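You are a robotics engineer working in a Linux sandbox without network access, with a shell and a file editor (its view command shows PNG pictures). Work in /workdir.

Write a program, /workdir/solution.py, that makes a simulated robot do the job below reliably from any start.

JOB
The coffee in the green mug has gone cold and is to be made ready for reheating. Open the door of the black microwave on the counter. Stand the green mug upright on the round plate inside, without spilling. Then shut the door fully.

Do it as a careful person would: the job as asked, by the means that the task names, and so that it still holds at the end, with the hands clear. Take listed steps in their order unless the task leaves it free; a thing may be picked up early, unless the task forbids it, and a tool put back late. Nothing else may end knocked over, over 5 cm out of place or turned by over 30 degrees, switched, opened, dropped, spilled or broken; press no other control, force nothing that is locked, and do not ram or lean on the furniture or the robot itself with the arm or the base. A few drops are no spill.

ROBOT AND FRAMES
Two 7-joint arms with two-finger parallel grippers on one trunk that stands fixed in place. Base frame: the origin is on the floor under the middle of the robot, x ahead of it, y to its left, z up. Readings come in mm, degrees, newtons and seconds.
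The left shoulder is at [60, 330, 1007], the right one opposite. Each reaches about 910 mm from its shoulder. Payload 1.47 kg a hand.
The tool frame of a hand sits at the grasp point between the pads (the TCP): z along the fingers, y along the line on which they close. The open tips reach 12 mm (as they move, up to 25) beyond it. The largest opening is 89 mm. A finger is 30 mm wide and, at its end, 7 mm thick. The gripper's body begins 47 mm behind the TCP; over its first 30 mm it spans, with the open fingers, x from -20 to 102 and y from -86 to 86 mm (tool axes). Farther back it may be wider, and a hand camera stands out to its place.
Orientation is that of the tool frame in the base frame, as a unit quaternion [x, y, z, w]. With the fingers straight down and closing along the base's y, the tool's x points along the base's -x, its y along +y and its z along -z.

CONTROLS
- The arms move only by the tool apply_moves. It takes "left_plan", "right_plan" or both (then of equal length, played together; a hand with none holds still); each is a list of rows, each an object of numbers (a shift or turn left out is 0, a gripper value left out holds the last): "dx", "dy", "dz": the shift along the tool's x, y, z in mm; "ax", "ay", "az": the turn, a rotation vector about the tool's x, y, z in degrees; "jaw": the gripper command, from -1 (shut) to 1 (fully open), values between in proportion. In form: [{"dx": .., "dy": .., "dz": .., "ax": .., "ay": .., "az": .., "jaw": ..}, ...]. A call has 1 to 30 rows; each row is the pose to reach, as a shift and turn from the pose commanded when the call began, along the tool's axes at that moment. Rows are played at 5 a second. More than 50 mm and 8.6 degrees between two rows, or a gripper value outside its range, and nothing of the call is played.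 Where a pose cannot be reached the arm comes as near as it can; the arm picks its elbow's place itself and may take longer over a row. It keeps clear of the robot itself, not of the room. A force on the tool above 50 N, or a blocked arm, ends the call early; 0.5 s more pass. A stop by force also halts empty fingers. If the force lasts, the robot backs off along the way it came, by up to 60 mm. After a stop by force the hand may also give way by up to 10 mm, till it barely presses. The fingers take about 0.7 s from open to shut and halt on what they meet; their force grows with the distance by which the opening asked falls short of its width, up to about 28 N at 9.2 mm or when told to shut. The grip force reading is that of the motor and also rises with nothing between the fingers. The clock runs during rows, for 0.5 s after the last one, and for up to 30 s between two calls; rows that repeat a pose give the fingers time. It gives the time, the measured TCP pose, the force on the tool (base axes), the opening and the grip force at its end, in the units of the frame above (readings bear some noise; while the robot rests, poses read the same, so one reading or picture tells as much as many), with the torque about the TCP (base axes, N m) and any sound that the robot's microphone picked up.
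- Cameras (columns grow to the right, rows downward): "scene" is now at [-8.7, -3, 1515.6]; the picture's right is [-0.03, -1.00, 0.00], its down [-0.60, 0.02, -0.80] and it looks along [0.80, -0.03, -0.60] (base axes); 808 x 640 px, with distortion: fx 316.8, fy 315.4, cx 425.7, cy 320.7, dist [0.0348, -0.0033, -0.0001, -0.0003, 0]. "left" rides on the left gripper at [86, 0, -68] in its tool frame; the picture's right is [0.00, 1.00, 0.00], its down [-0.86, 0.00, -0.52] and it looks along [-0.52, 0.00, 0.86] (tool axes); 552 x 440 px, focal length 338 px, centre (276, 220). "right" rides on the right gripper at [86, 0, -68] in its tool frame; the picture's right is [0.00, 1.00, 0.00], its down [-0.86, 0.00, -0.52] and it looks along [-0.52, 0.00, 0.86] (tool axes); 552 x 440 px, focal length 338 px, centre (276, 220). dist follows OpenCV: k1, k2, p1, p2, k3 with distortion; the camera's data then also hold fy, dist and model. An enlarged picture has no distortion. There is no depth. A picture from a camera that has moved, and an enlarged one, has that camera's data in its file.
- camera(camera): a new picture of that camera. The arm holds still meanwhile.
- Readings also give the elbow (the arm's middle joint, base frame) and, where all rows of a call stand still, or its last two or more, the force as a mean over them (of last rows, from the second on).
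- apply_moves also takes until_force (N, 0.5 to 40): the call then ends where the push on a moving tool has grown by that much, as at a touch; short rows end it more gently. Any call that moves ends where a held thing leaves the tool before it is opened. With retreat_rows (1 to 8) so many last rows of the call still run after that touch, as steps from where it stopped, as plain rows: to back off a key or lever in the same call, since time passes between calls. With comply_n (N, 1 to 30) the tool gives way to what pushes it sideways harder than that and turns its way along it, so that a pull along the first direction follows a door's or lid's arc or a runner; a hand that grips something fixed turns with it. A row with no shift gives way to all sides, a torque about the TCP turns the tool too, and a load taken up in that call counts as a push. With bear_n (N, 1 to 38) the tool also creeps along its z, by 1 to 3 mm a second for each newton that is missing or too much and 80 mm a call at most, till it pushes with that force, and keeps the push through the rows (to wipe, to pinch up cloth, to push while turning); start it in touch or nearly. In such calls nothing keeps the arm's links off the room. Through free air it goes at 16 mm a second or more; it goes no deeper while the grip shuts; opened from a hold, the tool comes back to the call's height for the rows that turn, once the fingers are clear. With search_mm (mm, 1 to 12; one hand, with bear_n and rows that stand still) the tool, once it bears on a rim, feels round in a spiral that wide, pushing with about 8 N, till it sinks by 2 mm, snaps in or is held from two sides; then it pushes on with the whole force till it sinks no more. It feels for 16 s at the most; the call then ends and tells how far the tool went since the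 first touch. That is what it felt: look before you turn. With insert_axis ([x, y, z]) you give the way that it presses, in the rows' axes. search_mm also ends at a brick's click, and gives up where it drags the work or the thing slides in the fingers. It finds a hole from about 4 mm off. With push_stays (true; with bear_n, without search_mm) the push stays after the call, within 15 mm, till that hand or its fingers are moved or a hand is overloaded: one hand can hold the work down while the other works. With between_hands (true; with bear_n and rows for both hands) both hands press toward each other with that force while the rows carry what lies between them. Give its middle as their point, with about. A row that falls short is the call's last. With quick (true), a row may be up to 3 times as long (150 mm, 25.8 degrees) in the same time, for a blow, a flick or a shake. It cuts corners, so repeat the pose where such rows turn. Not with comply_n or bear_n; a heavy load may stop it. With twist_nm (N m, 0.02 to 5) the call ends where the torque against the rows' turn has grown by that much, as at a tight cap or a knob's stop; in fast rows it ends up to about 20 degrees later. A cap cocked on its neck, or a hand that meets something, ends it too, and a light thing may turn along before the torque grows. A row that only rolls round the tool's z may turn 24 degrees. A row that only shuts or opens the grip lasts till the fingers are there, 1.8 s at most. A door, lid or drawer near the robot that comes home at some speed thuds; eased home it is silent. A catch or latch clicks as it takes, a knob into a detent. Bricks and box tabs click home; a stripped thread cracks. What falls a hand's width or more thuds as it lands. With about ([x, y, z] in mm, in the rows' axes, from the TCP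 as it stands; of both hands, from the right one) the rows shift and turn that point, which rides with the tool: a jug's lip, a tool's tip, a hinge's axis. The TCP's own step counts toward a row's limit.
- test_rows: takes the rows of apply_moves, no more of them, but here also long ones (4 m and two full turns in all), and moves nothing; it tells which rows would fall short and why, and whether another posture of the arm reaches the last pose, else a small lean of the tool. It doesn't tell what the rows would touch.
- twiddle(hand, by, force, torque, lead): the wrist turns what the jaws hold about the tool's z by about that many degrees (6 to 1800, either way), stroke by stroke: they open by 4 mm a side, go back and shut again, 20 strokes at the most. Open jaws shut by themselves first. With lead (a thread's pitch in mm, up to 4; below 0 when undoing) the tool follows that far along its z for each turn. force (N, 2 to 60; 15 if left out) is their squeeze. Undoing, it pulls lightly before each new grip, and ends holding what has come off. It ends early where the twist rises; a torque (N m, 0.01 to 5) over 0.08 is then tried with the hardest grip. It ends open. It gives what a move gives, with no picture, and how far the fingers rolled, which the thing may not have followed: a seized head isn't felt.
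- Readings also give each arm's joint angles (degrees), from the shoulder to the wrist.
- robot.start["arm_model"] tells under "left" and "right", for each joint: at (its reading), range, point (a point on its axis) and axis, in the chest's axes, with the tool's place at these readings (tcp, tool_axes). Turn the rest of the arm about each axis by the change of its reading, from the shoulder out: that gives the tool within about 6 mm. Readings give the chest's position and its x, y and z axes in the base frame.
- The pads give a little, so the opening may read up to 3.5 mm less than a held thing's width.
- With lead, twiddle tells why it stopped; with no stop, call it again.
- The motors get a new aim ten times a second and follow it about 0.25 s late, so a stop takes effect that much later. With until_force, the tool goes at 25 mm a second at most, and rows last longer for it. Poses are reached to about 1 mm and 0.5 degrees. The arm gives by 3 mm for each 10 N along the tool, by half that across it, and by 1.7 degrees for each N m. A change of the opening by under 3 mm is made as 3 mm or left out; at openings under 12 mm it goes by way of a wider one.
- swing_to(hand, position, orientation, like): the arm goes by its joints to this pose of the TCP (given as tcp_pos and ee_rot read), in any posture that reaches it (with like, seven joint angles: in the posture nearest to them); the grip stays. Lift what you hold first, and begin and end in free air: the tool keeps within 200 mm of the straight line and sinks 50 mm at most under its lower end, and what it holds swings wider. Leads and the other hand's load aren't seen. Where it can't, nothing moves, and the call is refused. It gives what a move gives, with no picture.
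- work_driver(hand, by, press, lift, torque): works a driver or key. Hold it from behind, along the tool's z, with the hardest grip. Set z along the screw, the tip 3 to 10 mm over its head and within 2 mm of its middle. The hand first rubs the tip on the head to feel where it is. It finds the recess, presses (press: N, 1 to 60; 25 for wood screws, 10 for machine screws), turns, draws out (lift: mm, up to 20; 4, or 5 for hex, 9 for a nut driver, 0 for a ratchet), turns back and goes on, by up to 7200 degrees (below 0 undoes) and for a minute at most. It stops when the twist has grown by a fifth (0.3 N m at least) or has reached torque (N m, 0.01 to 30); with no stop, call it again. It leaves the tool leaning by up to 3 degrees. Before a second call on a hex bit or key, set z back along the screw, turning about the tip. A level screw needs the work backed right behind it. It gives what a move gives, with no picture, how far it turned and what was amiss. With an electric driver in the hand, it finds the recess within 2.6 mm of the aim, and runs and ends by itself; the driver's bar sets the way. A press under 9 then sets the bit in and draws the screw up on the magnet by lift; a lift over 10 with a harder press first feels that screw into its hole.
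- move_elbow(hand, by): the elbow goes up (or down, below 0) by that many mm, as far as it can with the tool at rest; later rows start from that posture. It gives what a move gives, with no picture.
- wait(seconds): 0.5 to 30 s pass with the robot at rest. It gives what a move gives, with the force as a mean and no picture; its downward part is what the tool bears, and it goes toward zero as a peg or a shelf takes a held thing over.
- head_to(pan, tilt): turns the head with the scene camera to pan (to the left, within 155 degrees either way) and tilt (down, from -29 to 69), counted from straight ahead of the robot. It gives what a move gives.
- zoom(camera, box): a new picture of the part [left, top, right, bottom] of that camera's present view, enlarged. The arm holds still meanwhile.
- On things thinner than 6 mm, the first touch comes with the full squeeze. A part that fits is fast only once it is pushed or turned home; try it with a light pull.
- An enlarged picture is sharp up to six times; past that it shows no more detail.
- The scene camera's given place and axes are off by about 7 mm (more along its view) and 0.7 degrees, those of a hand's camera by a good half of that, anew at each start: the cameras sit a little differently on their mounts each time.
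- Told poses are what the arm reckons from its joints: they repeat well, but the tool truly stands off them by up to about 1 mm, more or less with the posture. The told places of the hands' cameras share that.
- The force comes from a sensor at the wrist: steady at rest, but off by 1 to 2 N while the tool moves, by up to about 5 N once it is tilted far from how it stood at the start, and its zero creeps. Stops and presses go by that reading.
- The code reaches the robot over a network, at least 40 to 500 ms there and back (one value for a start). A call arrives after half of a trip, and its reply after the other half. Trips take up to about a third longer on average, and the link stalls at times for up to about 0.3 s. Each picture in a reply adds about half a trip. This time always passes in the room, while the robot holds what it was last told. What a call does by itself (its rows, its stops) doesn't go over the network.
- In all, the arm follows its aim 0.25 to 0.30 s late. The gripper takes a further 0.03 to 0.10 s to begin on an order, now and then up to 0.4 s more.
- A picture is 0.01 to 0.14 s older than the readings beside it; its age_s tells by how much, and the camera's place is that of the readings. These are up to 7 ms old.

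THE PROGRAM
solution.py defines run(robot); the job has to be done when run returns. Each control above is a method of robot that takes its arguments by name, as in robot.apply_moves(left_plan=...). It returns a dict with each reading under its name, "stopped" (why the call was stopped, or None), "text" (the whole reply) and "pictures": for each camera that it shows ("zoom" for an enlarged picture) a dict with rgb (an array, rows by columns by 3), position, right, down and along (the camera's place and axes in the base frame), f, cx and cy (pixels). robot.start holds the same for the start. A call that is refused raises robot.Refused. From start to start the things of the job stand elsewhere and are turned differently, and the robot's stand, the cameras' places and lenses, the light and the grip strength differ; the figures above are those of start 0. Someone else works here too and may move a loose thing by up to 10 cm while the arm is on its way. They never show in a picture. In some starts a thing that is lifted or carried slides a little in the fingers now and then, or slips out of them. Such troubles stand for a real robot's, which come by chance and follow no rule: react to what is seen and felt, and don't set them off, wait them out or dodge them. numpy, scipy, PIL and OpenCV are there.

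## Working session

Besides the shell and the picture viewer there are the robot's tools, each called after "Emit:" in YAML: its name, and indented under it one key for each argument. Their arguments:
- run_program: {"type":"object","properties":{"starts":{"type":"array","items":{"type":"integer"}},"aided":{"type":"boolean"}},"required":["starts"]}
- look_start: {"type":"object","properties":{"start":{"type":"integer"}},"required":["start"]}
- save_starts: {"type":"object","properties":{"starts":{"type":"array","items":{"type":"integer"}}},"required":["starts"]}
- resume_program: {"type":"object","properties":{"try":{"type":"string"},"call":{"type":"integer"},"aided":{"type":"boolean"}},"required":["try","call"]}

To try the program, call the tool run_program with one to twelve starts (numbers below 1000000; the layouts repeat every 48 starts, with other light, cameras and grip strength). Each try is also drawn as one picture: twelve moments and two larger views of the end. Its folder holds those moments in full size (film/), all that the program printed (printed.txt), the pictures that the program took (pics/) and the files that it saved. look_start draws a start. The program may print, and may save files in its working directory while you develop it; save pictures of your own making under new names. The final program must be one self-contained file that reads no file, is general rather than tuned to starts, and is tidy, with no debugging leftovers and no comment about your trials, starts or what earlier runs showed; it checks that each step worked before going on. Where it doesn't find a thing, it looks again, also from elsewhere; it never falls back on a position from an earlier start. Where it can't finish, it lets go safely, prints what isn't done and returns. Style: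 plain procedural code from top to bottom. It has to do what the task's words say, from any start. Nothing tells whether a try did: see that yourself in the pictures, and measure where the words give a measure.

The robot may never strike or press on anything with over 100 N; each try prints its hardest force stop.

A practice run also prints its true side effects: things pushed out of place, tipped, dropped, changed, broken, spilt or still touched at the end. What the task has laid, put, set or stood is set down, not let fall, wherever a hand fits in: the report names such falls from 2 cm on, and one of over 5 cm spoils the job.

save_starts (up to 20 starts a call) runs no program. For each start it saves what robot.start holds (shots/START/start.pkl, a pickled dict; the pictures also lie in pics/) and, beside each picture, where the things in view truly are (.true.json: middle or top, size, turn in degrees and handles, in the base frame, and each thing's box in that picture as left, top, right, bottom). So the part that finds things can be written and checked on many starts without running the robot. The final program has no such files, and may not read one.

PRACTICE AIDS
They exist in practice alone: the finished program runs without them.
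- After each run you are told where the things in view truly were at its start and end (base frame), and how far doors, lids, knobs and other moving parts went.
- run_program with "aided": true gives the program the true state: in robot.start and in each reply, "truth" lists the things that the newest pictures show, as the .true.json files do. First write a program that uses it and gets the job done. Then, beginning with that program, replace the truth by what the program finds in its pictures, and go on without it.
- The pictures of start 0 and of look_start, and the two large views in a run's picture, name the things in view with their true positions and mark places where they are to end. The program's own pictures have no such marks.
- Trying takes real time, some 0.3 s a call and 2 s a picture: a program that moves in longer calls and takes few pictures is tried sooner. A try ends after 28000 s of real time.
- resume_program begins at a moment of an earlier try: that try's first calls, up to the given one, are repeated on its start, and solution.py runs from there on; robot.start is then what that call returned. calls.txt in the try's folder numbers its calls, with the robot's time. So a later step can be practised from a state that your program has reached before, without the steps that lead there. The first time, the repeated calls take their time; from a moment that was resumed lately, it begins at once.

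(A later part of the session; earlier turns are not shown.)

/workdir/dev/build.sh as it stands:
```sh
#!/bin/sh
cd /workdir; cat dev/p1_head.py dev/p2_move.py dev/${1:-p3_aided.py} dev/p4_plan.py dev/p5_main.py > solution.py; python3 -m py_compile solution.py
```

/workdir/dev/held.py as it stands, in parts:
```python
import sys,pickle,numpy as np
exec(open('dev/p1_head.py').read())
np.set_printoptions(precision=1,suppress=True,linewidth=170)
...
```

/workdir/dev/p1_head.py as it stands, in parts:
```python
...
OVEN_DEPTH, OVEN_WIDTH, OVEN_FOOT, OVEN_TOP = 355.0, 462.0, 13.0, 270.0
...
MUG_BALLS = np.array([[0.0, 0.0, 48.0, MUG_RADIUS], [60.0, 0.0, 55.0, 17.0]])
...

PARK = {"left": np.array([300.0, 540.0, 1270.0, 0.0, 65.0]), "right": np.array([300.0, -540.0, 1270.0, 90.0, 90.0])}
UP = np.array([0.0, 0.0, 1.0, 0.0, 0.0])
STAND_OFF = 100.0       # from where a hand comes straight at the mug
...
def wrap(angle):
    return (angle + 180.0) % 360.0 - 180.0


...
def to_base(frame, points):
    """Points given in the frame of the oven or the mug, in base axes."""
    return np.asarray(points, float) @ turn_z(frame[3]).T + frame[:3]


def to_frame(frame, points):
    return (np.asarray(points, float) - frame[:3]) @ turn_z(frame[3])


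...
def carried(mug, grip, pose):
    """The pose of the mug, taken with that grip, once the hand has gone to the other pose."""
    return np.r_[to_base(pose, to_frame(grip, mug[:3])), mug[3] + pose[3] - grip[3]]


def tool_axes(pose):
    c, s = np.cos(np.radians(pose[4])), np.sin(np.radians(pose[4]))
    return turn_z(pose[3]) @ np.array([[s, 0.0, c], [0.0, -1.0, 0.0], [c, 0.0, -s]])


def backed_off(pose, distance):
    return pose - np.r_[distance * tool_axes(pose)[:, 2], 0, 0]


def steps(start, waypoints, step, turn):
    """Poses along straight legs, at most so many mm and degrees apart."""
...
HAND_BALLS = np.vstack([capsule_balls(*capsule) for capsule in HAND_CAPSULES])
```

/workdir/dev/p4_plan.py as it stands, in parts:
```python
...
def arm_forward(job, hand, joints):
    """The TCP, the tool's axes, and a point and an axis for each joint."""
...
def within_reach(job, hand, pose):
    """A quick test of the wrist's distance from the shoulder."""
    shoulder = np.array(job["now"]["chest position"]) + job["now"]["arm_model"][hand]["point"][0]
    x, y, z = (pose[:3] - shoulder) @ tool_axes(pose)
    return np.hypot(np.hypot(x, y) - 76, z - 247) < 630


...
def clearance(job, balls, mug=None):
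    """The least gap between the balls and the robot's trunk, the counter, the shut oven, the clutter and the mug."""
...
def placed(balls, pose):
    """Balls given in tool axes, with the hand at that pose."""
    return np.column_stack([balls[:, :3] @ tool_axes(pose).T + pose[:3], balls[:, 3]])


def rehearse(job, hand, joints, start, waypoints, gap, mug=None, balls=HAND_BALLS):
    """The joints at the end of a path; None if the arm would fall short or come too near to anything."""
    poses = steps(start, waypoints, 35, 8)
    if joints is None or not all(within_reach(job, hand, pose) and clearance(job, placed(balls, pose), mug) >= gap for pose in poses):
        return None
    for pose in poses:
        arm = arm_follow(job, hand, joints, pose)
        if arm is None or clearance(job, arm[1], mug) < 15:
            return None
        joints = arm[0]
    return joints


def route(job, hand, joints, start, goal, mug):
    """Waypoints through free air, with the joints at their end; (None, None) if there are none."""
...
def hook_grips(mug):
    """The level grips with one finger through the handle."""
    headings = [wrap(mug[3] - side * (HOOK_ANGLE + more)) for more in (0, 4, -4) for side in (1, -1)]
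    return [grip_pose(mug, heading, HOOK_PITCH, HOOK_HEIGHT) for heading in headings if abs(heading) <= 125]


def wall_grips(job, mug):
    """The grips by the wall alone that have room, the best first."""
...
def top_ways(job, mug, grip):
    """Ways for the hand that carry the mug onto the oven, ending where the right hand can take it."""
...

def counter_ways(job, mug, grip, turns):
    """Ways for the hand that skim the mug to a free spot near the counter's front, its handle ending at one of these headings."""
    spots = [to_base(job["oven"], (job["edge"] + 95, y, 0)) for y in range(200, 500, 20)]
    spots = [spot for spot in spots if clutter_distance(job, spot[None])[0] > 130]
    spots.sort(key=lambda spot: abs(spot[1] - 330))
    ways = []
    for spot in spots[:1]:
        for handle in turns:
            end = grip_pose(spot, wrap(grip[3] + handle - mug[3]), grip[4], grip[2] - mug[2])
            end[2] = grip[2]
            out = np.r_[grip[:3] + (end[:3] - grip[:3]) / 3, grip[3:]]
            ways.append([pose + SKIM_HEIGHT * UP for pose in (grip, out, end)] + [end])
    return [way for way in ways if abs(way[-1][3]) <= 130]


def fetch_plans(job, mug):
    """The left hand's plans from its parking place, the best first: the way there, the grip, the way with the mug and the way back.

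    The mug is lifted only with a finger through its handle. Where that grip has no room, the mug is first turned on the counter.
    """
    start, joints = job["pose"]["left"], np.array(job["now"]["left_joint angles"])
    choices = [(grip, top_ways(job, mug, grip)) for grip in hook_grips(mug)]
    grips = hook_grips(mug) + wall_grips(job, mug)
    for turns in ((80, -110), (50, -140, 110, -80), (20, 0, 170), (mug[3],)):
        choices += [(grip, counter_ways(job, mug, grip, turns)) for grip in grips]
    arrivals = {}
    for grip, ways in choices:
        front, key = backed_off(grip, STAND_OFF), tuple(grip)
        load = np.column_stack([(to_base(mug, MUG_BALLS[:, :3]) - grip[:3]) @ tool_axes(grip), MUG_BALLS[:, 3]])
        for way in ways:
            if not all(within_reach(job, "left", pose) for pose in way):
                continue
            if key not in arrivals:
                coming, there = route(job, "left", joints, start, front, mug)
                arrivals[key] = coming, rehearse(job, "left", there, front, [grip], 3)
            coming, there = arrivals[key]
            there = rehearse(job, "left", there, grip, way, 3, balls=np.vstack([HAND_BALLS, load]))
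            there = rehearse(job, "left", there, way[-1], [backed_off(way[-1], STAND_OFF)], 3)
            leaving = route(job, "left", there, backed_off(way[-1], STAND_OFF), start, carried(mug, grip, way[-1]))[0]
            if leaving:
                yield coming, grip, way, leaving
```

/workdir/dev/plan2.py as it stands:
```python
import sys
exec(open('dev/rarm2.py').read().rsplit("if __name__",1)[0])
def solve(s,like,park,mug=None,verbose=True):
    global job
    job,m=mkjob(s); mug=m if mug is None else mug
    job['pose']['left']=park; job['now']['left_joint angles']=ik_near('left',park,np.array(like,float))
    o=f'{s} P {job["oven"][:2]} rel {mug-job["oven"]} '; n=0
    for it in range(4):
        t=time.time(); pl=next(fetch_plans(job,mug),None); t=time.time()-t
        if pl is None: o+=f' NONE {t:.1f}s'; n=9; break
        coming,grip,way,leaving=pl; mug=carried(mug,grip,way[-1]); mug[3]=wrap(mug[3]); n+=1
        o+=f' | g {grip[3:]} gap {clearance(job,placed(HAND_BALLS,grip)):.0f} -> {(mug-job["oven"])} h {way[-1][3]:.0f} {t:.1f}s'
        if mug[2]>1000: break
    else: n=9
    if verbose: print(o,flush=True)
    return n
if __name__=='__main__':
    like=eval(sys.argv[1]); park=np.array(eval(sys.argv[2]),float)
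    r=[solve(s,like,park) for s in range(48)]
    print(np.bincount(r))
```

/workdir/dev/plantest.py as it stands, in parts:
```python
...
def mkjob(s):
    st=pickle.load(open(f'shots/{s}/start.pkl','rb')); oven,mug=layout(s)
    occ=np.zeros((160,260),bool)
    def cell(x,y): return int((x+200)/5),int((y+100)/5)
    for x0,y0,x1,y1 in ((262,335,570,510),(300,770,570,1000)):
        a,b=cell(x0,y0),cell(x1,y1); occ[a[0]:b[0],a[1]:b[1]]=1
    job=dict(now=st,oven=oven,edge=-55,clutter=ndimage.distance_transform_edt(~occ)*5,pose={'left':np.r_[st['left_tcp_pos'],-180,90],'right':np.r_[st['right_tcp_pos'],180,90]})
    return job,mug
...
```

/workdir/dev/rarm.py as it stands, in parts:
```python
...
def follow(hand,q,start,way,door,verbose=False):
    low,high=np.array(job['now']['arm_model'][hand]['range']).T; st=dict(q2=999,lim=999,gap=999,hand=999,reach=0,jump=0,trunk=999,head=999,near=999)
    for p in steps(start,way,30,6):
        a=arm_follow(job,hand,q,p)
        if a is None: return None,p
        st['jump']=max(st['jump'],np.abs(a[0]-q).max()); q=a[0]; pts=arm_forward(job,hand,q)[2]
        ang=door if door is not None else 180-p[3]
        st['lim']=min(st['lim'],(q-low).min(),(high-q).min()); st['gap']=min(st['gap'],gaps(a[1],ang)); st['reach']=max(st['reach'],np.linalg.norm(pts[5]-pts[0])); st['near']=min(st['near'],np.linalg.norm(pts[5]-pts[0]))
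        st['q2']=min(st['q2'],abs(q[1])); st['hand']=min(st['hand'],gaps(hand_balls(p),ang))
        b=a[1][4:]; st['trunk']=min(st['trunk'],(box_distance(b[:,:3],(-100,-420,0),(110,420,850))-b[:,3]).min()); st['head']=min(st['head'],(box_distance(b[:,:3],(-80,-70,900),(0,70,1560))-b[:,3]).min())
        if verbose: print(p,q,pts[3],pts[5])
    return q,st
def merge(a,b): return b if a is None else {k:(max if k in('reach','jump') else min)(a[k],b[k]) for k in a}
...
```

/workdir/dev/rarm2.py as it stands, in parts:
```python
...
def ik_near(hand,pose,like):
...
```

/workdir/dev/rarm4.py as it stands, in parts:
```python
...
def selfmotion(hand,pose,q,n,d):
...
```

```bash
cd /workdir; export OMP_NUM_THREADS=1; (timeout 570 python3 dev/plan2.py "[-140,43,125,122,-144,-15,109]" "[520,430,1230,-10,8]" > /tmp/a.txt 2>&1 & timeout 570 python3 dev/plan2.py "[-145,40,125,126,-125,-17,90]" "[520,430,1230,-10,8]" > /tmp/b.txt 2>&1; wait); cut -c1-200 /tmp/a.txt; tail -1 /tmp/b.txt
```

```text
0 P [634. -22.] rel [156. 321.   0.  -2.]  | g [-14.  25.] gap 47 -> [ 40. 360.   0.  80.] h 68 0.5s | g [-17.   8.] gap 33 -> [ 92. -70. 270. 107.] h 10 0.2s
1 P [684.  28.] rel [ 93. 356.   0. 105.]  | g [8. 8.] gap 28 -> [ 92. -70. 270. 107.] h 10 0.2s
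2 P [534.  28.] rel [121. 136.   0. -30.]  | g [-42.  25.] gap 47 -> [ 40. 300.   0.  80.] h 68 0.8s | g [-17.   8.] gap 33 -> [ 97. -89. 270. 112.] h 15 0.2s
3 P [584.  78.] rel [ 47. 228.   0.  12.]  | g [-12.  35.] gap 49 -> [ 40. 260.   0.  80.] h 56 0.7s | g [-17.   8.] gap 33 -> [ 92. -70. 270. 107.] h 10 0.2s
4 P [534. 128.] rel [121. 302.   0.   1.]  | g [-23.  35.] gap 49 -> [ 40. 200.   0.  80.] h 56 0.8s | g [-17.   8.] gap 33 -> [ 97. -89. 270. 112.] h 15 0.2s
5 P [684.  28.] rel [125.  78.   0. -41.]  | g [-41.  18.] gap 33 -> [ 40. 300.   0.  50.] h 50 0.9s | g [26. 25.] gap 47 -> [ 40. 300.   0.  80.] h 56 0.6s | g [-17.   8.] gap 33 -> [ 92. -70. 270. 1
6 P [534.  78.] rel [ 47. 283.   0. 151.]  | g [58.  8.] gap 28 -> [ 97. -89. 270. 108.] h 15 0.5s
7 P [534.  78.] rel [22. 85.  0. 55.]  | g [-42.   8.] gap 33 -> [ 97. -89. 270. 112.] h 15 0.1s
8 P [534. 128.] rel [   9.   96.    0. -127.]  | g [-30.   8.] gap 33 -> [ 97. -89. 270. -82.] h 15 0.1s
9 P [584.  28.] rel [  52.  204.    0. -136.]  | g [-35.   8.] gap 30 -> [ 97. -89. 270. -86.] h 15 0.2s
10 P [584.  28.] rel [ 27. 380.   0. -91.]  | g [2. 8.] gap 33 -> [ 97. -89. 270. -78.] h 15 0.3s
11 P [534.  78.] rel [ 60. 220.   0. 122.]  | g [25.  8.] gap 31 -> [ 97. -89. 270. 112.] h 15 0.1s
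12 P [584.  28.] rel [ 98. 162.   0. 108.]  | g [11.  8.] gap 28 -> [ 97. -89. 270. 112.] h 15 0.1s
13 P [534.  78.] rel [ 148.  219.    0. -157.]  | g [-22.  55.] gap 51 -> [  40.  260.    0. -110.] h 25 0.6s | g [-13.   8.] gap 33 -> [ 97. -89. 270. -82.] h 15 0.2s
14 P [534.  28.] rel [107. 299.   0.  18.]  | g [ 6. 25.] gap 47 -> [ 40. 300.   0.  80.] h 68 0.5s | g [-17.   8.] gap 33 -> [ 97. -89. 270. 112.] h 15 0.2s
15 P [534.  78.] rel [124. 144.   0. -83.]  | g [14.  8.] gap 28 -> [ 97. -89. 270. -82.] h 15 0.2s
16 P [584. 128.] rel [   1.  524.    0. -110.]  | g [-13.   8.] gap 33 -> [ 97. -89. 270. -82.] h 15 0.2s
17 P [534.  78.] rel [129. 229.   0.  31.]  | g [ 7. 25.] gap 47 -> [ 40. 260.   0.  80.] h 56 0.7s | g [-17.   8.] gap 33 -> [ 97. -89. 270. 112.] h 15 0.2s
18 P [534. 128.] rel [  16.  287.    0. -100.]  | g [-3.  8.] gap 33 -> [ 97. -89. 270. -82.] h 15 0.2s
19 P [584. 128.] rel [143. 106.   0. 101.]  NONE 0.6s
20 P [534. 128.] rel [119.  98.   0. 155.]  | g [-37.  55.] gap 47 -> [  40.  200.    0. -140.] h 28 0.8s | g [-39.   8.] gap 31 -> [ 97. -89. 270. -86.] h 15 0.2s
21 P [534.  78.] rel [113. 119.   0. 123.]  | g [-33.  55.] gap 51 -> [ 40. 260.   0. 110.] h -46 1.1s | g [13.  8.] gap 33 -> [ 97. -89. 270. 112.] h 15 0.2s
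22 P [534.  78.] rel [112. 208.   0.  86.]  | g [-11.   8.] gap 28 -> [ 97. -89. 270. 112.] h 15 0.2s
23 P [534. 128.] rel [ 18. 435.   0. -46.]  | g [47.  8.] gap 33 -> [ 97. -89. 270. -78.] h 15 0.5s
24 P [534.  28.] rel [171. 219.   0.  75.]  | g [30. 25.] gap 47 -> [ 40. 300.   0.  80.] h 35 0.6s | g [-17.   8.] gap 33 -> [ 97. -89. 270. 112.] h 15 0.2s
25 P [534.  78.] rel [-27. 122.   0.  -3.]  | g [-27.  35.] gap 49 -> [ 40. 260.   0.  80.] h 56 0.8s | g [-17.   8.] gap 33 -> [ 97. -89. 270. 112.] h 15 0.2s
26 P [534.  78.] rel [ -1. 144.   0. -88.]  | g [-53.  35.] gap 49 -> [  40.  260.    0. -110.] h -75 2.2s | g [-13.   8.] gap 33 -> [ 97. -89. 270. -82.] h 15 0.2s
27 P [534.  78.] rel [101. 521.   0.  81.]  | g [-16.   8.] gap 28 -> [ 97. -89. 270. 112.] h 15 0.2s
28 P [534.  78.] rel [  50.   76.    0. -152.]  NONE 0.5s
29 P [534.  78.] rel [  55.  191.    0. -144.]  NONE 1.2s
30 P [534.  78.] rel [169. 144.   0. 166.]  | g [-26.  55.] gap 51 -> [  40.  260.    0. -140.] h 28 0.7s | g [-39.   8.] gap 31 -> [ 97. -89. 270. -86.] h 15 0.2s
31 P [534. 128.] rel [  58.  201.    0. -163.]  | g [-28.  55.] gap 51 -> [  40.  200.    0. -110.] h 25 0.7s | g [-17.   8.] gap 33 -> [ 97. -89. 270. -78.] h 15 0.4s
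32 P [584. 128.] rel [116. 129.   0. 120.]  | g [-36.  55.] gap 51 -> [ 40. 200.   0. 110.] h -46 0.7s | g [13.  8.] gap 33 -> [ 97. -89. 270. 112.] h 15 0.1s
33 P [534.  78.] rel [157. 253.   0.  91.]  NONE 0.8s
34 P [534. 128.] rel [106. 283.   0.  21.]  | g [-3. 35.] gap 49 -> [ 40. 200.   0.  80.] h 56 0.6s | g [-17.   8.] gap 33 -> [ 97. -89. 270. 112.] h 15 0.2s
35 P [534.  78.] rel [ 76. 135.   0. 159.]  | g [-33.  70.] gap 50 -> [  40.  260.    0. -140.] h 28 1.0s | g [-39.   8.] gap 31 -> [ 97. -89. 270. -86.] h 15 0.1s
36 P [534.  78.] rel [169. 379.   0. 155.]  | g [58.  8.] gap 28 -> [ 97. -89. 270. 112.] h 15 0.1s
37 P [584.  78.] rel [ 19.  52.   0. 122.]  | g [-58.  55.] gap 8 -> [ 40. 260.   0. 170.] h -10 0.4s | g [-34.  55.] gap 51 -> [  40.  260.    0. -140.] h 16 0.9s | g [-39.   8.] gap 31 -> [ 97. -89.
38 P [534.  78.] rel [ 104.  218.    0. -158.]  | g [-13.  55.] gap 51 -> [ 40. 260.   0. 170.] h -45 1.1s | g [-22.  70.] gap 50 -> [  40.  260.    0. -140.] h 28 1.1s | g [-39.   8.] gap 31 -> [ 97.
39 P [534.  28.] rel [101. 256.   0. -91.]  | g [10.  8.] gap 28 -> [ 97. -89. 270. -86.] h 15 0.2s
40 P [534.  78.] rel [ 82. 190.   0. -73.]  | g [24.  8.] gap 28 -> [ 97. -89. 270. -82.] h 15 0.2s
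41 P [634.  78.] rel [  40.  154.    0. -114.]  | g [-17.   8.] gap 33 -> [ 97. -89. 270. -82.] h 15 0.2s
42 P [634.  78.] rel [46. 57.  0.  9.]  | g [-36.  25.] gap 9 -> [ 40. 260.   0.  80.] h 35 0.2s | g [-17.   8.] gap 33 -> [ 97. -89. 270. 112.] h 15 0.2s
43 P [584. 128.] rel [  25.   86.    0. -116.]  | g [-23.   8.] gap 32 -> [ 97. -89. 270. -78.] h 15 0.2s
44 P [534.  28.] rel [156. 275.   0. 139.]  | g [42.  8.] gap 28 -> [ 97. -89. 270. 112.] h 15 0.1s
45 P [534.  28.] rel [ 83. 287.   0.  38.]  | g [26. 18.] gap 41 -> [ 40. 300.   0.  80.] h 68 0.5s | g [-17.   8.] gap 33 -> [ 97. -89. 270. 112.] h 15 0.2s
46 P [584. 128.] rel [155. 201.   0. 177.]  | g [-3. 55.] gap 51 -> [ 40. 200.   0. 170.] h -10 0.7s | g [-34.  55.] gap 51 -> [  40.  200.    0. -140.] h 16 1.0s | g [-39.   8.] gap 31 -> [ 97. -89. 
47 P [584.  28.] rel [  56.  303.    0. -179.]  | g [-23.  55.] gap 51 -> [  40.  300.    0. -140.] h 16 0.9s | g [-39.   8.] gap 31 -> [ 97. -89. 270. -86.] h 15 0.2s
[ 0 20 20  4  0  0  0  0  0  4]
[ 0 21 21  3  0  0  0  0  0  3]
```

```bash
cd /workdir; python3 - <<'EOF'
s=open('dev/p4_plan.py').read()
i=s.index('def fetch_plans')
s=s[:i]+'''def rehearse_fetch(job, gate, mug, grip, ways):
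    """The first of the ways that the left arm can go from that gate and back, with the waypoints before and after it; or None."""
    start, joints = gate
    front = backed_off(grip, STAND_OFF)
    ways = [way for way in ways if all(within_reach(job, "left", pose) for pose in way)]
    if not ways:
        return None
    coming, joints = route(job, "left", joints, start, front, mug)
    joints = rehearse(job, "left", joints, front, [grip], 3)
    load = np.column_stack([(to_base(mug, MUG_BALLS[:, :3]) - grip[:3]) @ tool_axes(grip), MUG_BALLS[:, 3]])
    for way in ways:
        behind = backed_off(way[-1], STAND_OFF)
        there = rehearse(job, "left", joints, grip, way, 3, balls=np.vstack([HAND_BALLS, load]))
        there = rehearse(job, "left", there, way[-1], [behind], 3)
        leaving, _ = route(job, "left", there, behind, start, carried(mug, grip, way[-1]))
        if leaving:
            return coming, way, leaving
    return None


def plan_fetch(job, mug):
    """The left hand's next turn with the mug: its gate, the way there, the grip, the way with the mug and the way back; or None.

    The mug is lifted only with a finger through its handle. Where that grip has no room, the mug is first turned on the counter.
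    """
    choices = [(grip, top_ways(job, mug, grip)) for grip in hook_grips(mug)]
    if mug[2] < job["oven"][2] + OVEN_TOP / 2:
        grips = hook_grips(mug) + wall_grips(job, mug)
        for handles in ((82, -112, 112, -82), (132, -62, 67, -127), (30, -30, 170, mug[3])):
            choices += [(grip, counter_ways(job, mug, grip, handles)) for grip in grips]
    for grip, ways in choices:
        for gate in (LEFT_LEVEL, LEFT_STEEP)[::1 if grip[4] < 40 else -1]:
            found = rehearse_fetch(job, gate, mug, grip, ways)
            if found:
                return gate, found[0], grip, found[1], found[2]
    return None


'''
s=s.replace("def counter_ways(job, mug, grip, turns):","def counter_ways(job, mug, grip, handles):").replace("for handle in turns:","for handle in handles:")
s=s.replace('''    poses = steps(start, waypoints, 35, 8)
    if joints is None or not all(''','''    poses = steps(start, waypoints, 35, 8)
    if joints is None or not all(''')
open('dev/p4_plan.py','w').write(s)
s=open('dev/p1_head.py').read()
i=s.index('PARK = {'); j=s.index('\n',i)
s=s[:i]+'''# Gates: hand poses in free air, each with the arm's posture from which a part of the job is begun.
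LEFT_LEVEL = np.array([520.0, 430, 1230, -10, 8]), np.array([-140.0, 43, 125, 122, -144, -15, 109])
LEFT_STEEP = np.array([300.0, 540, 1270, 0, 65]), np.array([-2.0, -42, -25, 103, -6, 92, -26])
RIGHT_LEVEL = np.array([480.0, -330, 1330, 10, 3]), np.array([88.0, -90, -34, 138, -105, 61, 48])
RIGHT_STEEP = np.array([330.0, -430, 1280, 150, 100]), np.array([83.0, -53, -28, 87, -46, 133, -119])
'''+s[j:]
open('dev/p1_head.py','w').write(s)
EOF
cat > dev/plan2.py <<'EOF'
import sys
exec(open('dev/rarm2.py').read().rsplit("if __name__",1)[0])
def solve(s,mug=None,verbose=True):
    global job
    job,m=mkjob(s); mug=m if mug is None else mug
    o=f'{s} P {job["oven"][:2]} rel {mug-job["oven"]} '; n=0
    for it in range(4):
        t=time.time(); pl=plan_fetch(job,mug); t=time.time()-t
        if pl is None: o+=f' NONE {t:.1f}s'; n=9; break
        gate,coming,grip,way,leaving=pl; mug=carried(mug,grip,way[-1]); mug[3]=wrap(mug[3]); n+=1
        o+=f' | {"L" if gate is LEFT_LEVEL else "S"} {grip[3:]} gap {clearance(job,placed(HAND_BALLS,grip)):.0f} -> {(mug-job["oven"])[[0,1,3]]} h {way[-1][3]:.0f} {t:.1f}s'
        if mug[2]>1000: break
    else: n=9
    if verbose or n>2: print(o,flush=True)
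    return n
def displaced(s,rng):
    j,m=mkjob(s)
    while 1:
        a=rng.uniform(0,2*np.pi); d=m+[*(rng.uniform(30,100)*np.array([np.cos(a),np.sin(a)])),0,rng.uniform(-180,180)]
        b=to_base(d,MUG_BALLS[:,:3]); r=to_frame(j['oven'],d[:3])
        if r[0]>-25 and clearance(j,np.column_stack([b,MUG_BALLS[:,3]+[0,0]]))>8: d[3]=wrap(d[3]); return d
if __name__=='__main__':
    if len(sys.argv)>2: LEFT_STEEP=(np.array(eval(sys.argv[2]),float),); LEFT_STEEP+=(ik_near('left',LEFT_STEEP[0],np.array(eval(sys.argv[3]),float)),); print(LEFT_STEEP)
    if sys.argv[1]=='all': r=[solve(s) for s in range(48)]
    else:
        rng=np.random.default_rng(int(sys.argv[1])); r=[solve(s%48,displaced(s%48,rng),False) for s in range(96)]
    print(np.bincount(r))
EOF
export OMP_NUM_THREADS=1; (timeout 570 python3 dev/plan2.py all > /tmp/a.txt 2>&1 & timeout 570 python3 dev/plan2.py 1 > /tmp/b.txt 2>&1; wait); cut -c1-200 /tmp/a.txt | grep -v "^[0-9]* P [^|]*| L [^|]*$"; cut -c1-250 /tmp/b.txt
```

```text
0 P [634. -22.] rel [156. 321.   0.  -2.]  | S [-2. 45.] gap 51 -> [ 40. 360.  82.] h 82 0.2s | L [-15.   8.] gap 33 -> [ 92. -70. 107.] h 10 0.2s
2 P [534.  28.] rel [121. 136.   0. -30.]  | S [-30.  45.] gap 51 -> [ 40. 300. -82.] h -82 0.3s | L [15.  8.] gap 33 -> [ 97. -89. -82.] h 15 0.2s
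3 P [584.  78.] rel [ 47. 228.   0.  12.]  | S [12. 55.] gap 51 -> [ 40. 260.  82.] h 82 1.1s | L [-15.   8.] gap 33 -> [ 92. -70. 107.] h 10 0.2s
4 P [534. 128.] rel [121. 302.   0.   1.]  | S [ 1. 45.] gap 51 -> [ 40. 200. -82.] h -82 0.3s | L [15.  8.] gap 33 -> [ 40. 200. -82.] h 15 0.8s | L [15.  8.] gap 33 -> [ 40. 200. -82.] h 15 0.8s | L
5 P [684.  28.] rel [125.  78.   0. -41.]  | S [-29.  35.] gap 27 -> [ 40. 300. -82.] h -70 0.6s | S [19.  8.] gap 33 -> [ 92. -70. -91.] h 10 0.4s
13 P [534.  78.] rel [ 148.  219.    0. -157.]  | S [23. 55.] gap 51 -> [ 40. 260.  82.] h -98 1.1s | L [-15.   8.] gap 33 -> [ 97. -89. 112.] h 15 0.2s
14 P [534.  28.] rel [107. 299.   0.  18.]  | S [18. 45.] gap 51 -> [ 40. 300.  82.] h 82 1.0s | L [-15.   8.] gap 33 -> [ 97. -89. 112.] h 15 0.2s
17 P [534.  78.] rel [129. 229.   0.  31.]  | S [31. 55.] gap 51 -> [ 40. 260.  82.] h 82 1.6s | L [-15.   8.] gap 33 -> [ 97. -89. 112.] h 15 0.2s
19 P [584. 128.] rel [143. 106.   0. 101.]  | S [-67.  55.] gap 51 -> [ 40. 200.  82.] h -86 0.5s | L [-15.   8.] gap 33 -> [ 97. -89. 112.] h 15 0.2s
20 P [534. 128.] rel [119.  98.   0. 155.]  | S [-25.  55.] gap 32 -> [ 40. 200.  82.] h -98 0.3s | L [-15.   8.] gap 33 -> [ 97. -89. 112.] h 15 0.2s
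21 P [534.  78.] rel [113. 119.   0. 123.]  | S [-57.  55.] gap 51 -> [ 40. 260.  82.] h -98 0.2s | L [-15.   8.] gap 33 -> [ 97. -89. 112.] h 15 0.2s
24 P [534.  28.] rel [171. 219.   0.  75.]  | S [63. 55.] gap 51 -> [ 40. 300.  82.] h 70 0.4s | L [-15.   8.] gap 33 -> [ 97. -89. 112.] h 15 0.2s
25 P [534.  78.] rel [-27. 122.   0.  -3.]  | S [-3. 45.] gap 51 -> [ 40. 260. -82.] h -82 1.8s | L [15.  8.] gap 33 -> [ 97. -89. -82.] h 15 0.2s
26 P [534.  78.] rel [ -1. 144.   0. -88.]  | S [-88.  45.] gap 51 -> [ 40. 260. -82.] h -82 1.3s | L [15.  8.] gap 33 -> [ 97. -89. -82.] h 15 0.2s
28 P [534.  78.] rel [  50.   76.    0. -152.]  | S [-55.   8.] gap 28 -> [  40.  260. -112.] h -15 0.4s | L [-15.   8.] gap 33 -> [ 97. -89. -82.] h 15 0.2s
29 P [534.  78.] rel [  55.  191.    0. -144.]  | S [-47.   8.] gap 28 -> [  40.  260. -112.] h -15 1.0s | L [-15.   8.] gap 33 -> [ 97. -89. -82.] h 15 0.2s
30 P [534.  78.] rel [169. 144.   0. 166.]  | S [-14.  55.] gap 51 -> [ 40. 260.  82.] h -98 0.3s | L [-15.   8.] gap 33 -> [ 97. -89. 112.] h 15 0.2s
31 P [534. 128.] rel [  58.  201.    0. -163.]  | S [-70.   8.] gap 28 -> [  40.  200. -112.] h -19 1.6s | L [-15.   8.] gap 33 -> [ 97. -89. -82.] h 15 0.2s
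32 P [584. 128.] rel [116. 129.   0. 120.]  | S [-60.  55.] gap 51 -> [ 40. 200.  82.] h -98 0.2s | L [-15.   8.] gap 33 -> [ 97. -89. 112.] h 15 0.1s
33 P [534.  78.] rel [157. 253.   0.  91.]  | S [-77.  55.] gap 30 -> [ 40. 260.  82.] h -86 0.5s | L [-15.   8.] gap 33 -> [ 97. -89. 112.] h 15 0.2s
34 P [534. 128.] rel [106. 283.   0.  21.]  | S [-80.   8.] gap 28 -> [ 40. 200.  82.] h -19 1.4s | L [-15.   8.] gap 33 -> [ 97. -89. 112.] h 15 0.2s
35 P [534.  78.] rel [ 76. 135.   0. 159.]  | S [-21.  55.] gap 51 -> [ 40. 260.  82.] h -98 1.0s | L [-15.   8.] gap 33 -> [ 97. -89. 112.] h 15 0.2s
37 P [584.  78.] rel [ 19.  52.   0. 122.]  | S [-58.  55.] gap 8 -> [  40.  260. -112.] h 68 0.5s | L [-15.   8.] gap 33 -> [ 92. -70. -87.] h 10 0.2s
38 P [534.  78.] rel [ 104.  218.    0. -158.]  | S [-65.   8.] gap 28 -> [  40.  260. -112.] h -19 1.4s | L [-15.   8.] gap 33 -> [ 97. -89. -82.] h 15 0.2s
42 P [634.  78.] rel [46. 57.  0.  9.]  | L [-36.  25.] gap 9 -> [ 40. 260.  82.] h 37 0.9s | L [-15.   8.] gap 33 -> [ 97. -89. 112.] h 15 0.2s
45 P [534.  28.] rel [ 83. 287.   0.  38.]  | S [-63.   8.] gap 28 -> [ 40. 300.  82.] h -19 0.7s | L [-15.   8.] gap 33 -> [ 97. -89. 112.] h 15 0.2s
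46 P [584. 128.] rel [155. 201.   0. 177.]  | S [-3. 55.] gap 51 -> [ 40. 200.  82.] h -98 0.3s | L [-15.   8.] gap 33 -> [ 97. -89. 112.] h 15 0.1s
47 P [584.  28.] rel [  56.  303.    0. -179.]  | S [ 1. 55.] gap 51 -> [ 40. 300.  82.] h -98 1.0s | L [-15.   8.] gap 33 -> [ 97. -89. 112.] h 15 0.2s
[ 0 20 27  0  0  0  0  0  0  1]
4 P [534. 128.] rel [ 80. 376.   0. -70.]  | S [-70.  45.] gap 51 -> [ 40. 200. -82.] h -82 0.9s | L [15.  8.] gap 33 -> [ 40. 200. -82.] h 15 0.8s | L [15.  8.] gap 33 -> [ 40. 200. -82.] h 15 0.9s | L [15.  8.] gap 33 -> [ 40. 200. -82.] h 15 0.8s
31 P [534. 128.] rel [108. 146.   0. -51.]  | S [-51.  45.] gap 51 -> [ 40. 200. -82.] h -82 0.3s | L [15.  8.] gap 33 -> [ 40. 200. -82.] h 15 0.8s | L [15.  8.] gap 33 -> [ 40. 200. -82.] h 15 0.8s | L [15.  8.] gap 33 -> [ 40. 200. -82.] h 15 0.8s
31 P [534. 128.] rel [ 92. 206.   0.   4.]  | S [ 4. 55.] gap 51 -> [ 40. 200. -82.] h -82 1.2s | L [15.  8.] gap 33 -> [ 40. 200. -82.] h 15 0.7s | L [15.  8.] gap 33 -> [ 40. 200. -82.] h 15 0.7s | L [15.  8.] gap 33 -> [ 40. 200. -82.] h 15 0.7s
[ 0 42 51  0  0  0  0  0  0  3]
```

```bash
cd /workdir; cat > /tmp/v.py <<'EOF'
import sys
exec(open('dev/rarm4.py').read().rsplit("if __name__",1)[0])
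for h,a,b in (('right',RIGHT_STEEP,RIGHT_LEVEL),('left',LEFT_STEEP,LEFT_LEVEL)):
    qa,qb=ik_near(h,*a),ik_near(h,*b); print(np.round(qa,1).tolist(),np.round(qb,1).tolist())
    for t in np.linspace(0,1,7):
        tcp,turn,pts,ax=arm_forward(job,h,qa+(qb-qa)*t); B=HAND_BALLS[:,:3]@turn.T+tcp
        print('  ',tcp,'low',round((B[:,2]-HAND_BALLS[:,3]).min()),'elbow',pts[3],'wrist',pts[5])
job['oven']=np.array([600,50,900,0.])
for B,q in ((np.array([480,-330,1330,10,3.]),[76,-82,-36,137,-100,48,50]),(np.array([480,-250,1310,10,3.]),[80,-70,-36,135,-100,48,58])):
  for like in selfmotion('right',B,np.array(q,float),6,9):
        tot=None; bad=[]
        for P in STANDS:
          for hd in (0,20):
            job['oven']=np.array([*P,900,0.]); g=op(92,-75,320,hd,3); f=backed_off(g,100)
            way=[f+40*UP,f,g,g+30*UP,op(-45,-190,351,8,3),op(-45,-190,121,8,3),op(177,-181,121,0,3),op(177,-181,102,0,3),op(77,-181,107,0,3),op(-45,-190,121,8,3),op(-45,-190,351,8,3),B]
            q,st=follow('right',like,B,way,86)
            if q is None: bad.append((P,hd))
            else: tot=merge(tot,st)
        print(B,like,'bad',bad,tot and {k:round(v) for k,v in tot.items()},flush=True)
EOF
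OMP_NUM_THREADS=1 python3 /tmp/v.py
```

```text
[83.2, -52.7, -27.6, 87.4, -45.7, 132.9, -118.8] [88.0, -89.9, -33.5, 137.5, -104.9, 60.8, 47.6]
   [ 330. -430. 1280.] low 1266 elbow [  59. -536. 1222.] wrist [ 228. -448. 1517.]
   [ 387. -441. 1271.] low 1244 elbow [  61. -558. 1198.] wrist [ 240. -455. 1482.]
   [ 438. -444. 1271.] low 1232 elbow [  63. -578. 1172.] wrist [ 248. -458. 1445.]
   [ 476. -436. 1279.] low 1233 elbow [  66. -594. 1144.] wrist [ 253. -457. 1407.]
   [ 499. -414. 1294.] low 1248 elbow [  70. -607. 1114.] wrist [ 254. -451. 1369.]
   [ 501. -378. 1312.] low 1278 elbow [  74. -617. 1083.] wrist [ 252. -441. 1330.]
   [ 480. -330. 1330.] low 1295 elbow [  78. -624. 1051.] wrist [ 244. -429. 1292.]
[-2.0, -41.8, -25.4, 103.5, -6.3, 92.0, -26.4] [-139.7, 42.8, 125.2, 121.8, -144.0, -14.5, 108.9]
   [ 300.  540. 1270.] low 1254 elbow [-101.  347. 1257.] wrist [ 134.  506. 1465.]
   [ 381.  600. 1274.] low 1235 elbow [ -21.  293. 1291.] wrist [ 269.  430. 1433.]
   [ 495.  640. 1225.] low 1176 elbow [  61.  299. 1303.] wrist [ 383.  436. 1337.]
   [ 598.  635. 1121.] low 1073 elbow [ 110.  351. 1300.] wrist [ 433.  474. 1237.]
   [ 648.  569. 1063.] low 1026 elbow [ 105.  420. 1287.] wrist [ 430.  508. 1189.]
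   [ 626.  487. 1124.] low 1102 elbow [  47.  472. 1269.] wrist [ 388.  533. 1212.]
   [ 520.  430. 1230.] low 1208 elbow [ -47.  477. 1243.] wrist [ 295.  543. 1289.]Traceback (most recent call last):
  File "/tmp/v.py", line 16, in <module>
    q,st=follow('right',like,B,way,86)
         ~~~~~~^^^^^^^^^^^^^^^^^^^^^^^
  File "<string>", line 33, in follow
NameError: name 'hand_balls' is not defined
```

```bash
cd /workdir; sed -i 's/hand_balls(p)/placed(HAND_BALLS,p)/' dev/rarm.py; python3 - <<'EOF'
import pickle,numpy as np
np.set_printoptions(precision=0,suppress=True,linewidth=200)
from scipy.spatial.transform import Rotation
for s in range(48):
    st=pickle.load(open(f'shots/{s}/start.pkl','rb'))
    print(s,*[f"{np.array(st[h+'_tcp_pos'])} {np.array(st[h+'_joint angles'])}" for h in('left','right')], np.round(st['left_ee_rot'],2)[:2], np.array(st['chest position']))
EOF
OMP_NUM_THREADS=1 python3 /tmp/v.py | tail -12
```

```text
0 [ 378.  104. 1179.] [  48.  -13.  -10.   96.   -2.   98. -142.] [ 312. -237. 1222.] [  68.  -37.  -24.  101.  -16.  112. -138.] [-0.  1.] [  -0.    0. 1007.]
1 [ 360.  156. 1191.] [  70.  -24.  -28.  100.  -12.  102. -138.] [ 360. -153. 1225.] [  65.  -19.  -25.   91.   -8.  107. -141.] [0. 1.] [  -0.    0. 1007.]
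2 [ 371.  126. 1218.] [  58.  -14.  -20.   89.   -5.  105. -142.] [ 344. -187. 1272.] [  77.  -22.  -32.   81.  -13.  117. -139.] [0. 1.] [   0.   -0. 1007.]
3 [ 362.  150. 1234.] [  57.  -17.  -19.   88.   -6.  108. -143.] [ 370. -128. 1181.] [  57.  -18.  -18.   99.   -6.   98. -141.] [0. 1.] [   0.    0. 1007.]
4 [ 348.  178. 1252.] [  55.  -19.  -18.   86.   -6.  112. -145.] [ 366. -138. 1238.] [  58.  -14.  -20.   85.   -5.  108. -143.] [0. 1.] [  -0.   -0. 1007.]
5 [ 376.  110. 1230.] [  36.  -10.   -1.   83.   -0.  107. -145.] [ 342. -191. 1242.] [  70.  -26.  -27.   91.  -12.  112. -139.] [0. 1.] [   0.    0. 1007.]
6 [ 362.  150. 1184.] [  62.  -22.  -22.  101.   -8.  100. -140.] [ 373. -119. 1214.] [  53.  -13.  -15.   89.   -3.  104. -142.] [0. 1.] [  -0.    0. 1007.]
7 [ 378.   99. 1192.] [  43.  -12.   -6.   92.   -1.  100. -143.] [ 343. -189. 1173.] [  68.  -32.  -26.  108.  -14.  101. -137.] [0. 1.] [   0.    0. 1007.]
8 [ 350.  176. 1183.] [  54.  -26.  -18.  104.   -8.  100. -143.] [ 306.  -96. 1274.] [  38.  -13.    4.   77.    1.  115. -137.] [0. 1.] [  -0.    0. 1007.]
9 [ 368.  135. 1180.] [  52.  -19.  -15.  100.   -5.   98. -143.] [ 348. -180. 1184.] [  68.  -29.  -26.  104.  -13.  102. -138.] [0. 1.] [   0.   -0. 1007.]
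10 [ 363.  149. 1228.] [  71.  -19.  -29.   89.  -10.  107. -139.] [ 343. -190. 1255.] [  70.  -24.  -27.   87.  -12.  114. -140.] [0. 1.] [   0.   -0. 1007.]
11 [ 376.  110. 1197.] [  53.  -13.  -14.   92.   -3.  101. -142.] [ 372. -123. 1176.] [  57.  -17.  -18.   99.   -5.   98. -141.] [0. 1.] [   0.   -0. 1007.]
12 [ 377.  106. 1191.] [  53.  -13.  -15.   93.   -3.  100. -142.] [ 351. -173. 1212.] [  68.  -25.  -26.   97.  -11.  106. -139.] [-0.  1.] [   0.   -0. 1007.]
13 [ 359.  157. 1175.] [  66.  -25.  -25.  104.  -10.   99. -139.] [ 283. -151. 1280.] [  52.  -22.   -8.   84.   -3.  118. -137.] [0. 1.] [   0.   -0. 1007.]
14 [ 376.  108. 1224.] [  41.  -10.   -5.   84.   -1.  106. -144.] [ 326. -629. 1176.] [-22. -12. -22.  94.  -4.  97. 136.] [0. 1.] [   0.   -0. 1007.]
15 [ 370.  126. 1220.] [  59.  -15.  -20.   89.   -5.  105. -142.] [ 362. -148. 1178.] [  61.  -22.  -22.  102.   -8.   99. -140.] [0. 1.] [  -0.    0. 1007.]
16 [ 316.  231. 1272.] [  79.  -32.  -29.   86.  -17.  121. -135.] [ 400. -540. 1196.] [-60. -11.  24.  89.   4. 101. 144.] [0. 1.] [  -0.    0. 1007.]
17 [ 360.  153. 1262.] [  59.  -14.  -21.   80.   -6.  113. -144.] [ 355. -165. 1213.] [  68.  -24.  -26.   96.  -11.  106. -139.] [0. 1.] [  -0.    0. 1007.]
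18 [ 353.  169. 1214.] [  81.  -27.  -33.   95.  -15.  107. -134.] [ 385.  -76. 1223.] [  36.   -5.    2.   79.    0.  106. -142.] [0. 1.] [   0.   -0. 1007.]
19 [ 361.  150. 1230.] [  69.  -19.  -27.   89.   -9.  108. -140.] [ 354. -169. 1186.] [  66.  -26.  -25.  102.  -11.  101. -139.] [0. 1.] [   0.   -0. 1007.]
20 [ 365.  141. 1216.] [  51.  -17.  -14.   92.   -4.  104. -144.] [ 307.  -90. 1256.] [  40.  -14.    3.   82.    1.  112. -137.] [0. 1.] [   0.    0. 1007.]
21 [ 360.  153. 1256.] [  67.  -16.  -27.   82.   -8.  112. -142.] [ 360. -154. 1173.] [  66.  -24.  -25.  104.  -10.   98. -139.] [0. 1.] [  -0.   -0. 1007.]
22 [ 301.  110. 1257.] [  40.  -17.    2.   85.    1.  112. -138.] [ 368. -136. 1191.] [  61.  -19.  -21.   97.   -7.  100. -141.] [0. 1.] [   0.   -0. 1007.]
23 [ 319.  227. 1202.] [  82.  -42.  -30.  105.  -21.  112. -129.] [ 315.  -58. 1256.] [  42.   -9.    4.   77.    1.  112. -134.] [0. 1.] [  -0.    0. 1007.]
24 [ 311.   77. 1240.] [  39.  -14.    5.   85.    1.  109. -136.] [ 342. -190. 1238.] [  69.  -26.  -27.   92.  -12.  111. -139.] [0. 1.] [  -0.   -0. 1007.]
25 [ 376.  110. 1180.] [  46.  -14.   -9.   96.   -2.   98. -143.] [ 341. -194. 1182.] [  66.  -32.  -25.  106.  -13.  102. -138.] [0. 1.] [   0.    0. 1007.]
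26 [ 375.  112. 1207.] [  50.  -13.  -13.   90.   -3.  102. -143.] [ 358. -160. 1191.] [  64.  -24.  -24.  100.  -10.  102. -140.] [0. 1.] [   0.   -0. 1007.]
27 [ 352.  171. 1252.] [  71.  -20.  -29.   85.  -10.  113. -140.] [ 368. -135. 1183.] [  60.  -19.  -21.   99.   -7.   99. -140.] [0. 1.] [   0.    0. 1007.]
28 [ 366.  139. 1201.] [  56.  -18.  -18.   95.   -6.  102. -142.] [ 334. -205. 1202.] [  66.  -32.  -24.  103.  -13.  106. -139.] [0. 1.] [  -0.    0. 1007.]
29 [ 305.   98. 1280.] [  42.  -12.    1.   76.    0.  116. -137.] [ 300. -111. 1264.] [  42.  -17.    0.   83.    0.  114. -138.] [0. 1.] [  -0.    0. 1007.]
30 [ 374.  115. 1176.] [  57.  -16.  -18.   98.   -5.   97. -141.] [ 339. -196. 1243.] [  70.  -26.  -27.   91.  -13.  112. -139.] [0. 1.] [   0.    0. 1007.]
31 [ 296.  122. 1275.] [  40.  -17.    1.   81.    0.  116. -139.] [ 308.  -87. 1246.] [  41.  -15.    2.   85.    1.  110. -136.] [0. 1.] [   0.    0. 1007.]
32 [ 346.  182. 1199.] [  75.  -30.  -30.  101.  -15.  105. -136.] [ 375. -114. 1186.] [  53.  -15.  -15.   95.   -4.   99. -142.] [0. 1.] [  -0.   -0. 1007.]
33 [ 351.  174. 1242.] [  74.  -23.  -30.   88.  -12.  111. -138.] [ 344. -188. 1272.] [  75.  -22.  -31.   81.  -12.  117. -140.] [0. 1.] [   0.    0. 1007.]
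34 [ 332.  208. 1243.] [  78.  -31.  -30.   92.  -17.  114. -135.] [ 371. -126. 1180.] [  57.  -18.  -18.   98.   -6.   98. -141.] [0. 1.] [  -0.    0. 1007.]
35 [ 368.  135. 1221.] [  57.  -16.  -18.   89.   -5.  105. -142.] [ 355. -164. 1264.] [  76.  -18.  -32.   80.  -10.  115. -140.] [0. 1.] [  -0.    0. 1007.]
36 [ 347.  181. 1237.] [  74.  -25.  -29.   91.  -13.  111. -138.] [ 366. -140. 1198.] [  64.  -20.  -24.   96.   -8.  102. -140.] [-0.  1.] [  -0.   -0. 1007.]
37 [ 380.   94. 1232.] [  32.   -7.    3.   80.    0.  107. -144.] [ 340. -195. 1209.] [  69.  -30.  -26.  100.  -13.  107. -138.] [0. 1.] [   0.    0. 1007.]
38 [ 355.  167. 1264.] [  51.  -15.  -16.   81.   -5.  114. -146.] [ 360. -154. 1205.] [  66.  -22.  -25.   96.   -9.  104. -140.] [0. 1.] [  -0.   -0. 1007.]
39 [ 370.  130. 1200.] [  62.  -17.  -22.   94.   -6.  102. -141.] [ 348. -179. 1220.] [  73.  -26.  -29.   95.  -13.  108. -137.] [0. 1.] [   0.    0. 1007.]
40 [ 300.  113. 1266.] [  44.  -17.   -2.   83.   -0.  114. -138.] [ 355. -166. 1201.] [  68.  -25.  -26.   99.  -11.  104. -139.] [0. 1.] [  -0.    0. 1007.]
41 [ 303.  105. 1277.] [  39.  -14.    3.   78.    1.  116. -138.] [ 286. -145. 1273.] [  50.  -21.   -7.   85.   -3.  116. -137.] [0. 1.] [  -0.    0. 1007.]
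42 [ 358.  158. 1235.] [  71.  -20.  -28.   89.  -10.  109. -139.] [ 342. -192. 1204.] [  68.  -30.  -26.  101.  -13.  106. -138.] [0. 1.] [  -0.   -0. 1007.]
43 [ 349.  178. 1185.] [  63.  -28.  -23.  104.  -10.  101. -140.] [ 297. -121. 1273.] [  44.  -17.   -2.   82.   -1.  115. -138.] [0. 1.] [  -0.    0. 1007.]
44 [ 304.  100. 1259.] [  40.  -16.    2.   83.    1.  112. -138.] [ 349. -178. 1214.] [  66.  -25.  -25.   97.  -11.  106. -140.] [0. 1.] [   0.    0. 1007.]
45 [ 378.  101. 1186.] [  45.  -12.   -8.   93.   -2.   99. -143.] [ 333. -206. 1207.] [  69.  -32.  -26.  102.  -14.  107. -138.] [0. 1.] [   0.    0. 1007.]
46 [ 297.  120. 1263.] [  44.  -18.   -2.   84.   -0.  114. -138.] [ 373. -120. 1209.] [  55.  -14.  -17.   90.   -4.  103. -142.] [-0.  1.] [  -0.   -0. 1007.]
47 [ 366.  141. 1255.] [  61.  -13.  -23.   80.   -5.  112. -143.] [ 344. -187. 1223.] [  69.  -27.  -26.   96.  -12.  108. -139.] [0. 1.] [  -0.   -0. 1007.]
[ 480. -330. 1330.   10.    3.] [  76.  -82.  -36.  137. -100.   48.   50.] bad [((584, 78), 0), ((534, 128), 0), ((534, 128), 20), ((534, 78), 0), ((584, 128), 0), ((634, 78), 0)] {'q2': 8, 'lim': 4, 'gap': 21, 'hand': 3, 'reach': 571, 'jump': 29, 'trunk': 177, 'head': 206, 'near': 217}
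[ 480. -330. 1330.   10.    3.] [  82.  -85.  -35.  137. -102.   54.   49.] bad [((584, 128), 0)] {'q2': 2, 'lim': 4, 'gap': 22, 'hand': 3, 'reach': 569, 'jump': 22, 'trunk': 132, 'head': 88, 'near': 215}
[ 480. -330. 1330.   10.    3.] [  87.  -89.  -34.  137. -104.   59.   48.] bad [((534, 128), 0), ((584, 128), 0)] {'q2': 21, 'lim': 4, 'gap': 22, 'hand': 3, 'reach': 567, 'jump': 24, 'trunk': 76, 'head': 195, 'near': 212}
[ 480. -330. 1330.   10.    3.] [  92.  -93.  -32.  138. -107.   65.   47.] bad [((634, -22), 20)] {'q2': 21, 'lim': 4, 'gap': 22, 'hand': 3, 'reach': 566, 'jump': 17, 'trunk': 86, 'head': 195, 'near': 209}
[ 480. -330. 1330.   10.    3.] [  97.  -96.  -30.  138. -109.   70.   45.] bad [((634, -22), 20), ((684, 28), 20)] {'q2': 37, 'lim': 2, 'gap': 19, 'hand': 3, 'reach': 564, 'jump': 27, 'trunk': 68, 'head': 195, 'near': 207}
[ 480. -330. 1330.   10.    3.] [ 103.  -99.  -28.  139. -112.   76.   43.] bad [((634, -22), 0), ((634, -22), 20), ((684, 28), 20), ((634, 28), 20)] {'q2': 45, 'lim': 3, 'gap': 14, 'hand': 3, 'reach': 564, 'jump': 17, 'trunk': 73, 'head': 195, 'near': 205}
[ 480. -250. 1310.   10.    3.] [  78.  -72.  -35.  140. -106.   48.   66.] bad [((534, 128), 0), ((534, 78), 0), ((534, 78), 20), ((584, 128), 0), ((584, 128), 20), ((634, 78), 0)] {'q2': 2, 'lim': 6, 'gap': 22, 'hand': 3, 'reach': 574, 'jump': 26, 'trunk': 178, 'head': 71, 'near': 220}
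[ 480. -250. 1310.   10.    3.] [  83.  -75.  -35.  140. -108.   54.   65.] bad [((534, 128), 0), ((584, 128), 0), ((634, 78), 0)] {'q2': 3, 'lim': 4, 'gap': 21, 'hand': 3, 'reach': 572, 'jump': 25, 'trunk': 178, 'head': 133, 'near': 217}
[ 480. -250. 1310.   10.    3.] [  89.  -79.  -35.  141. -110.   60.   63.] bad [((534, 128), 0), ((584, 128), 0)] {'q2': 13, 'lim': 4, 'gap': 21, 'hand': 3, 'reach': 569, 'jump': 25, 'trunk': 131, 'head': 196, 'near': 214}
[ 480. -250. 1310.   10.    3.] [  94.  -83.  -34.  141. -112.   65.   61.] bad [] {'q2': 10, 'lim': 4, 'gap': 22, 'hand': 3, 'reach': 567, 'jump': 24, 'trunk': 75, 'head': 195, 'near': 211}
[ 480. -250. 1310.   10.    3.] [  99.  -87.  -33.  141. -114.   71.   59.] bad [((634, -22), 20)] {'q2': 33, 'lim': 4, 'gap': 22, 'hand': 3, 'reach': 565, 'jump': 19, 'trunk': 86, 'head': 195, 'near': 208}
[ 480. -250. 1310.   10.    3.] [ 104.  -90.  -32.  142. -116.   76.   57.] bad [((634, -22), 0), ((634, -22), 20), ((684, 28), 20)] {'q2': 42, 'lim': 3, 'gap': 17, 'hand': 3, 'reach': 565, 'jump': 15, 'trunk': 76, 'head': 195, 'near': 206}
```

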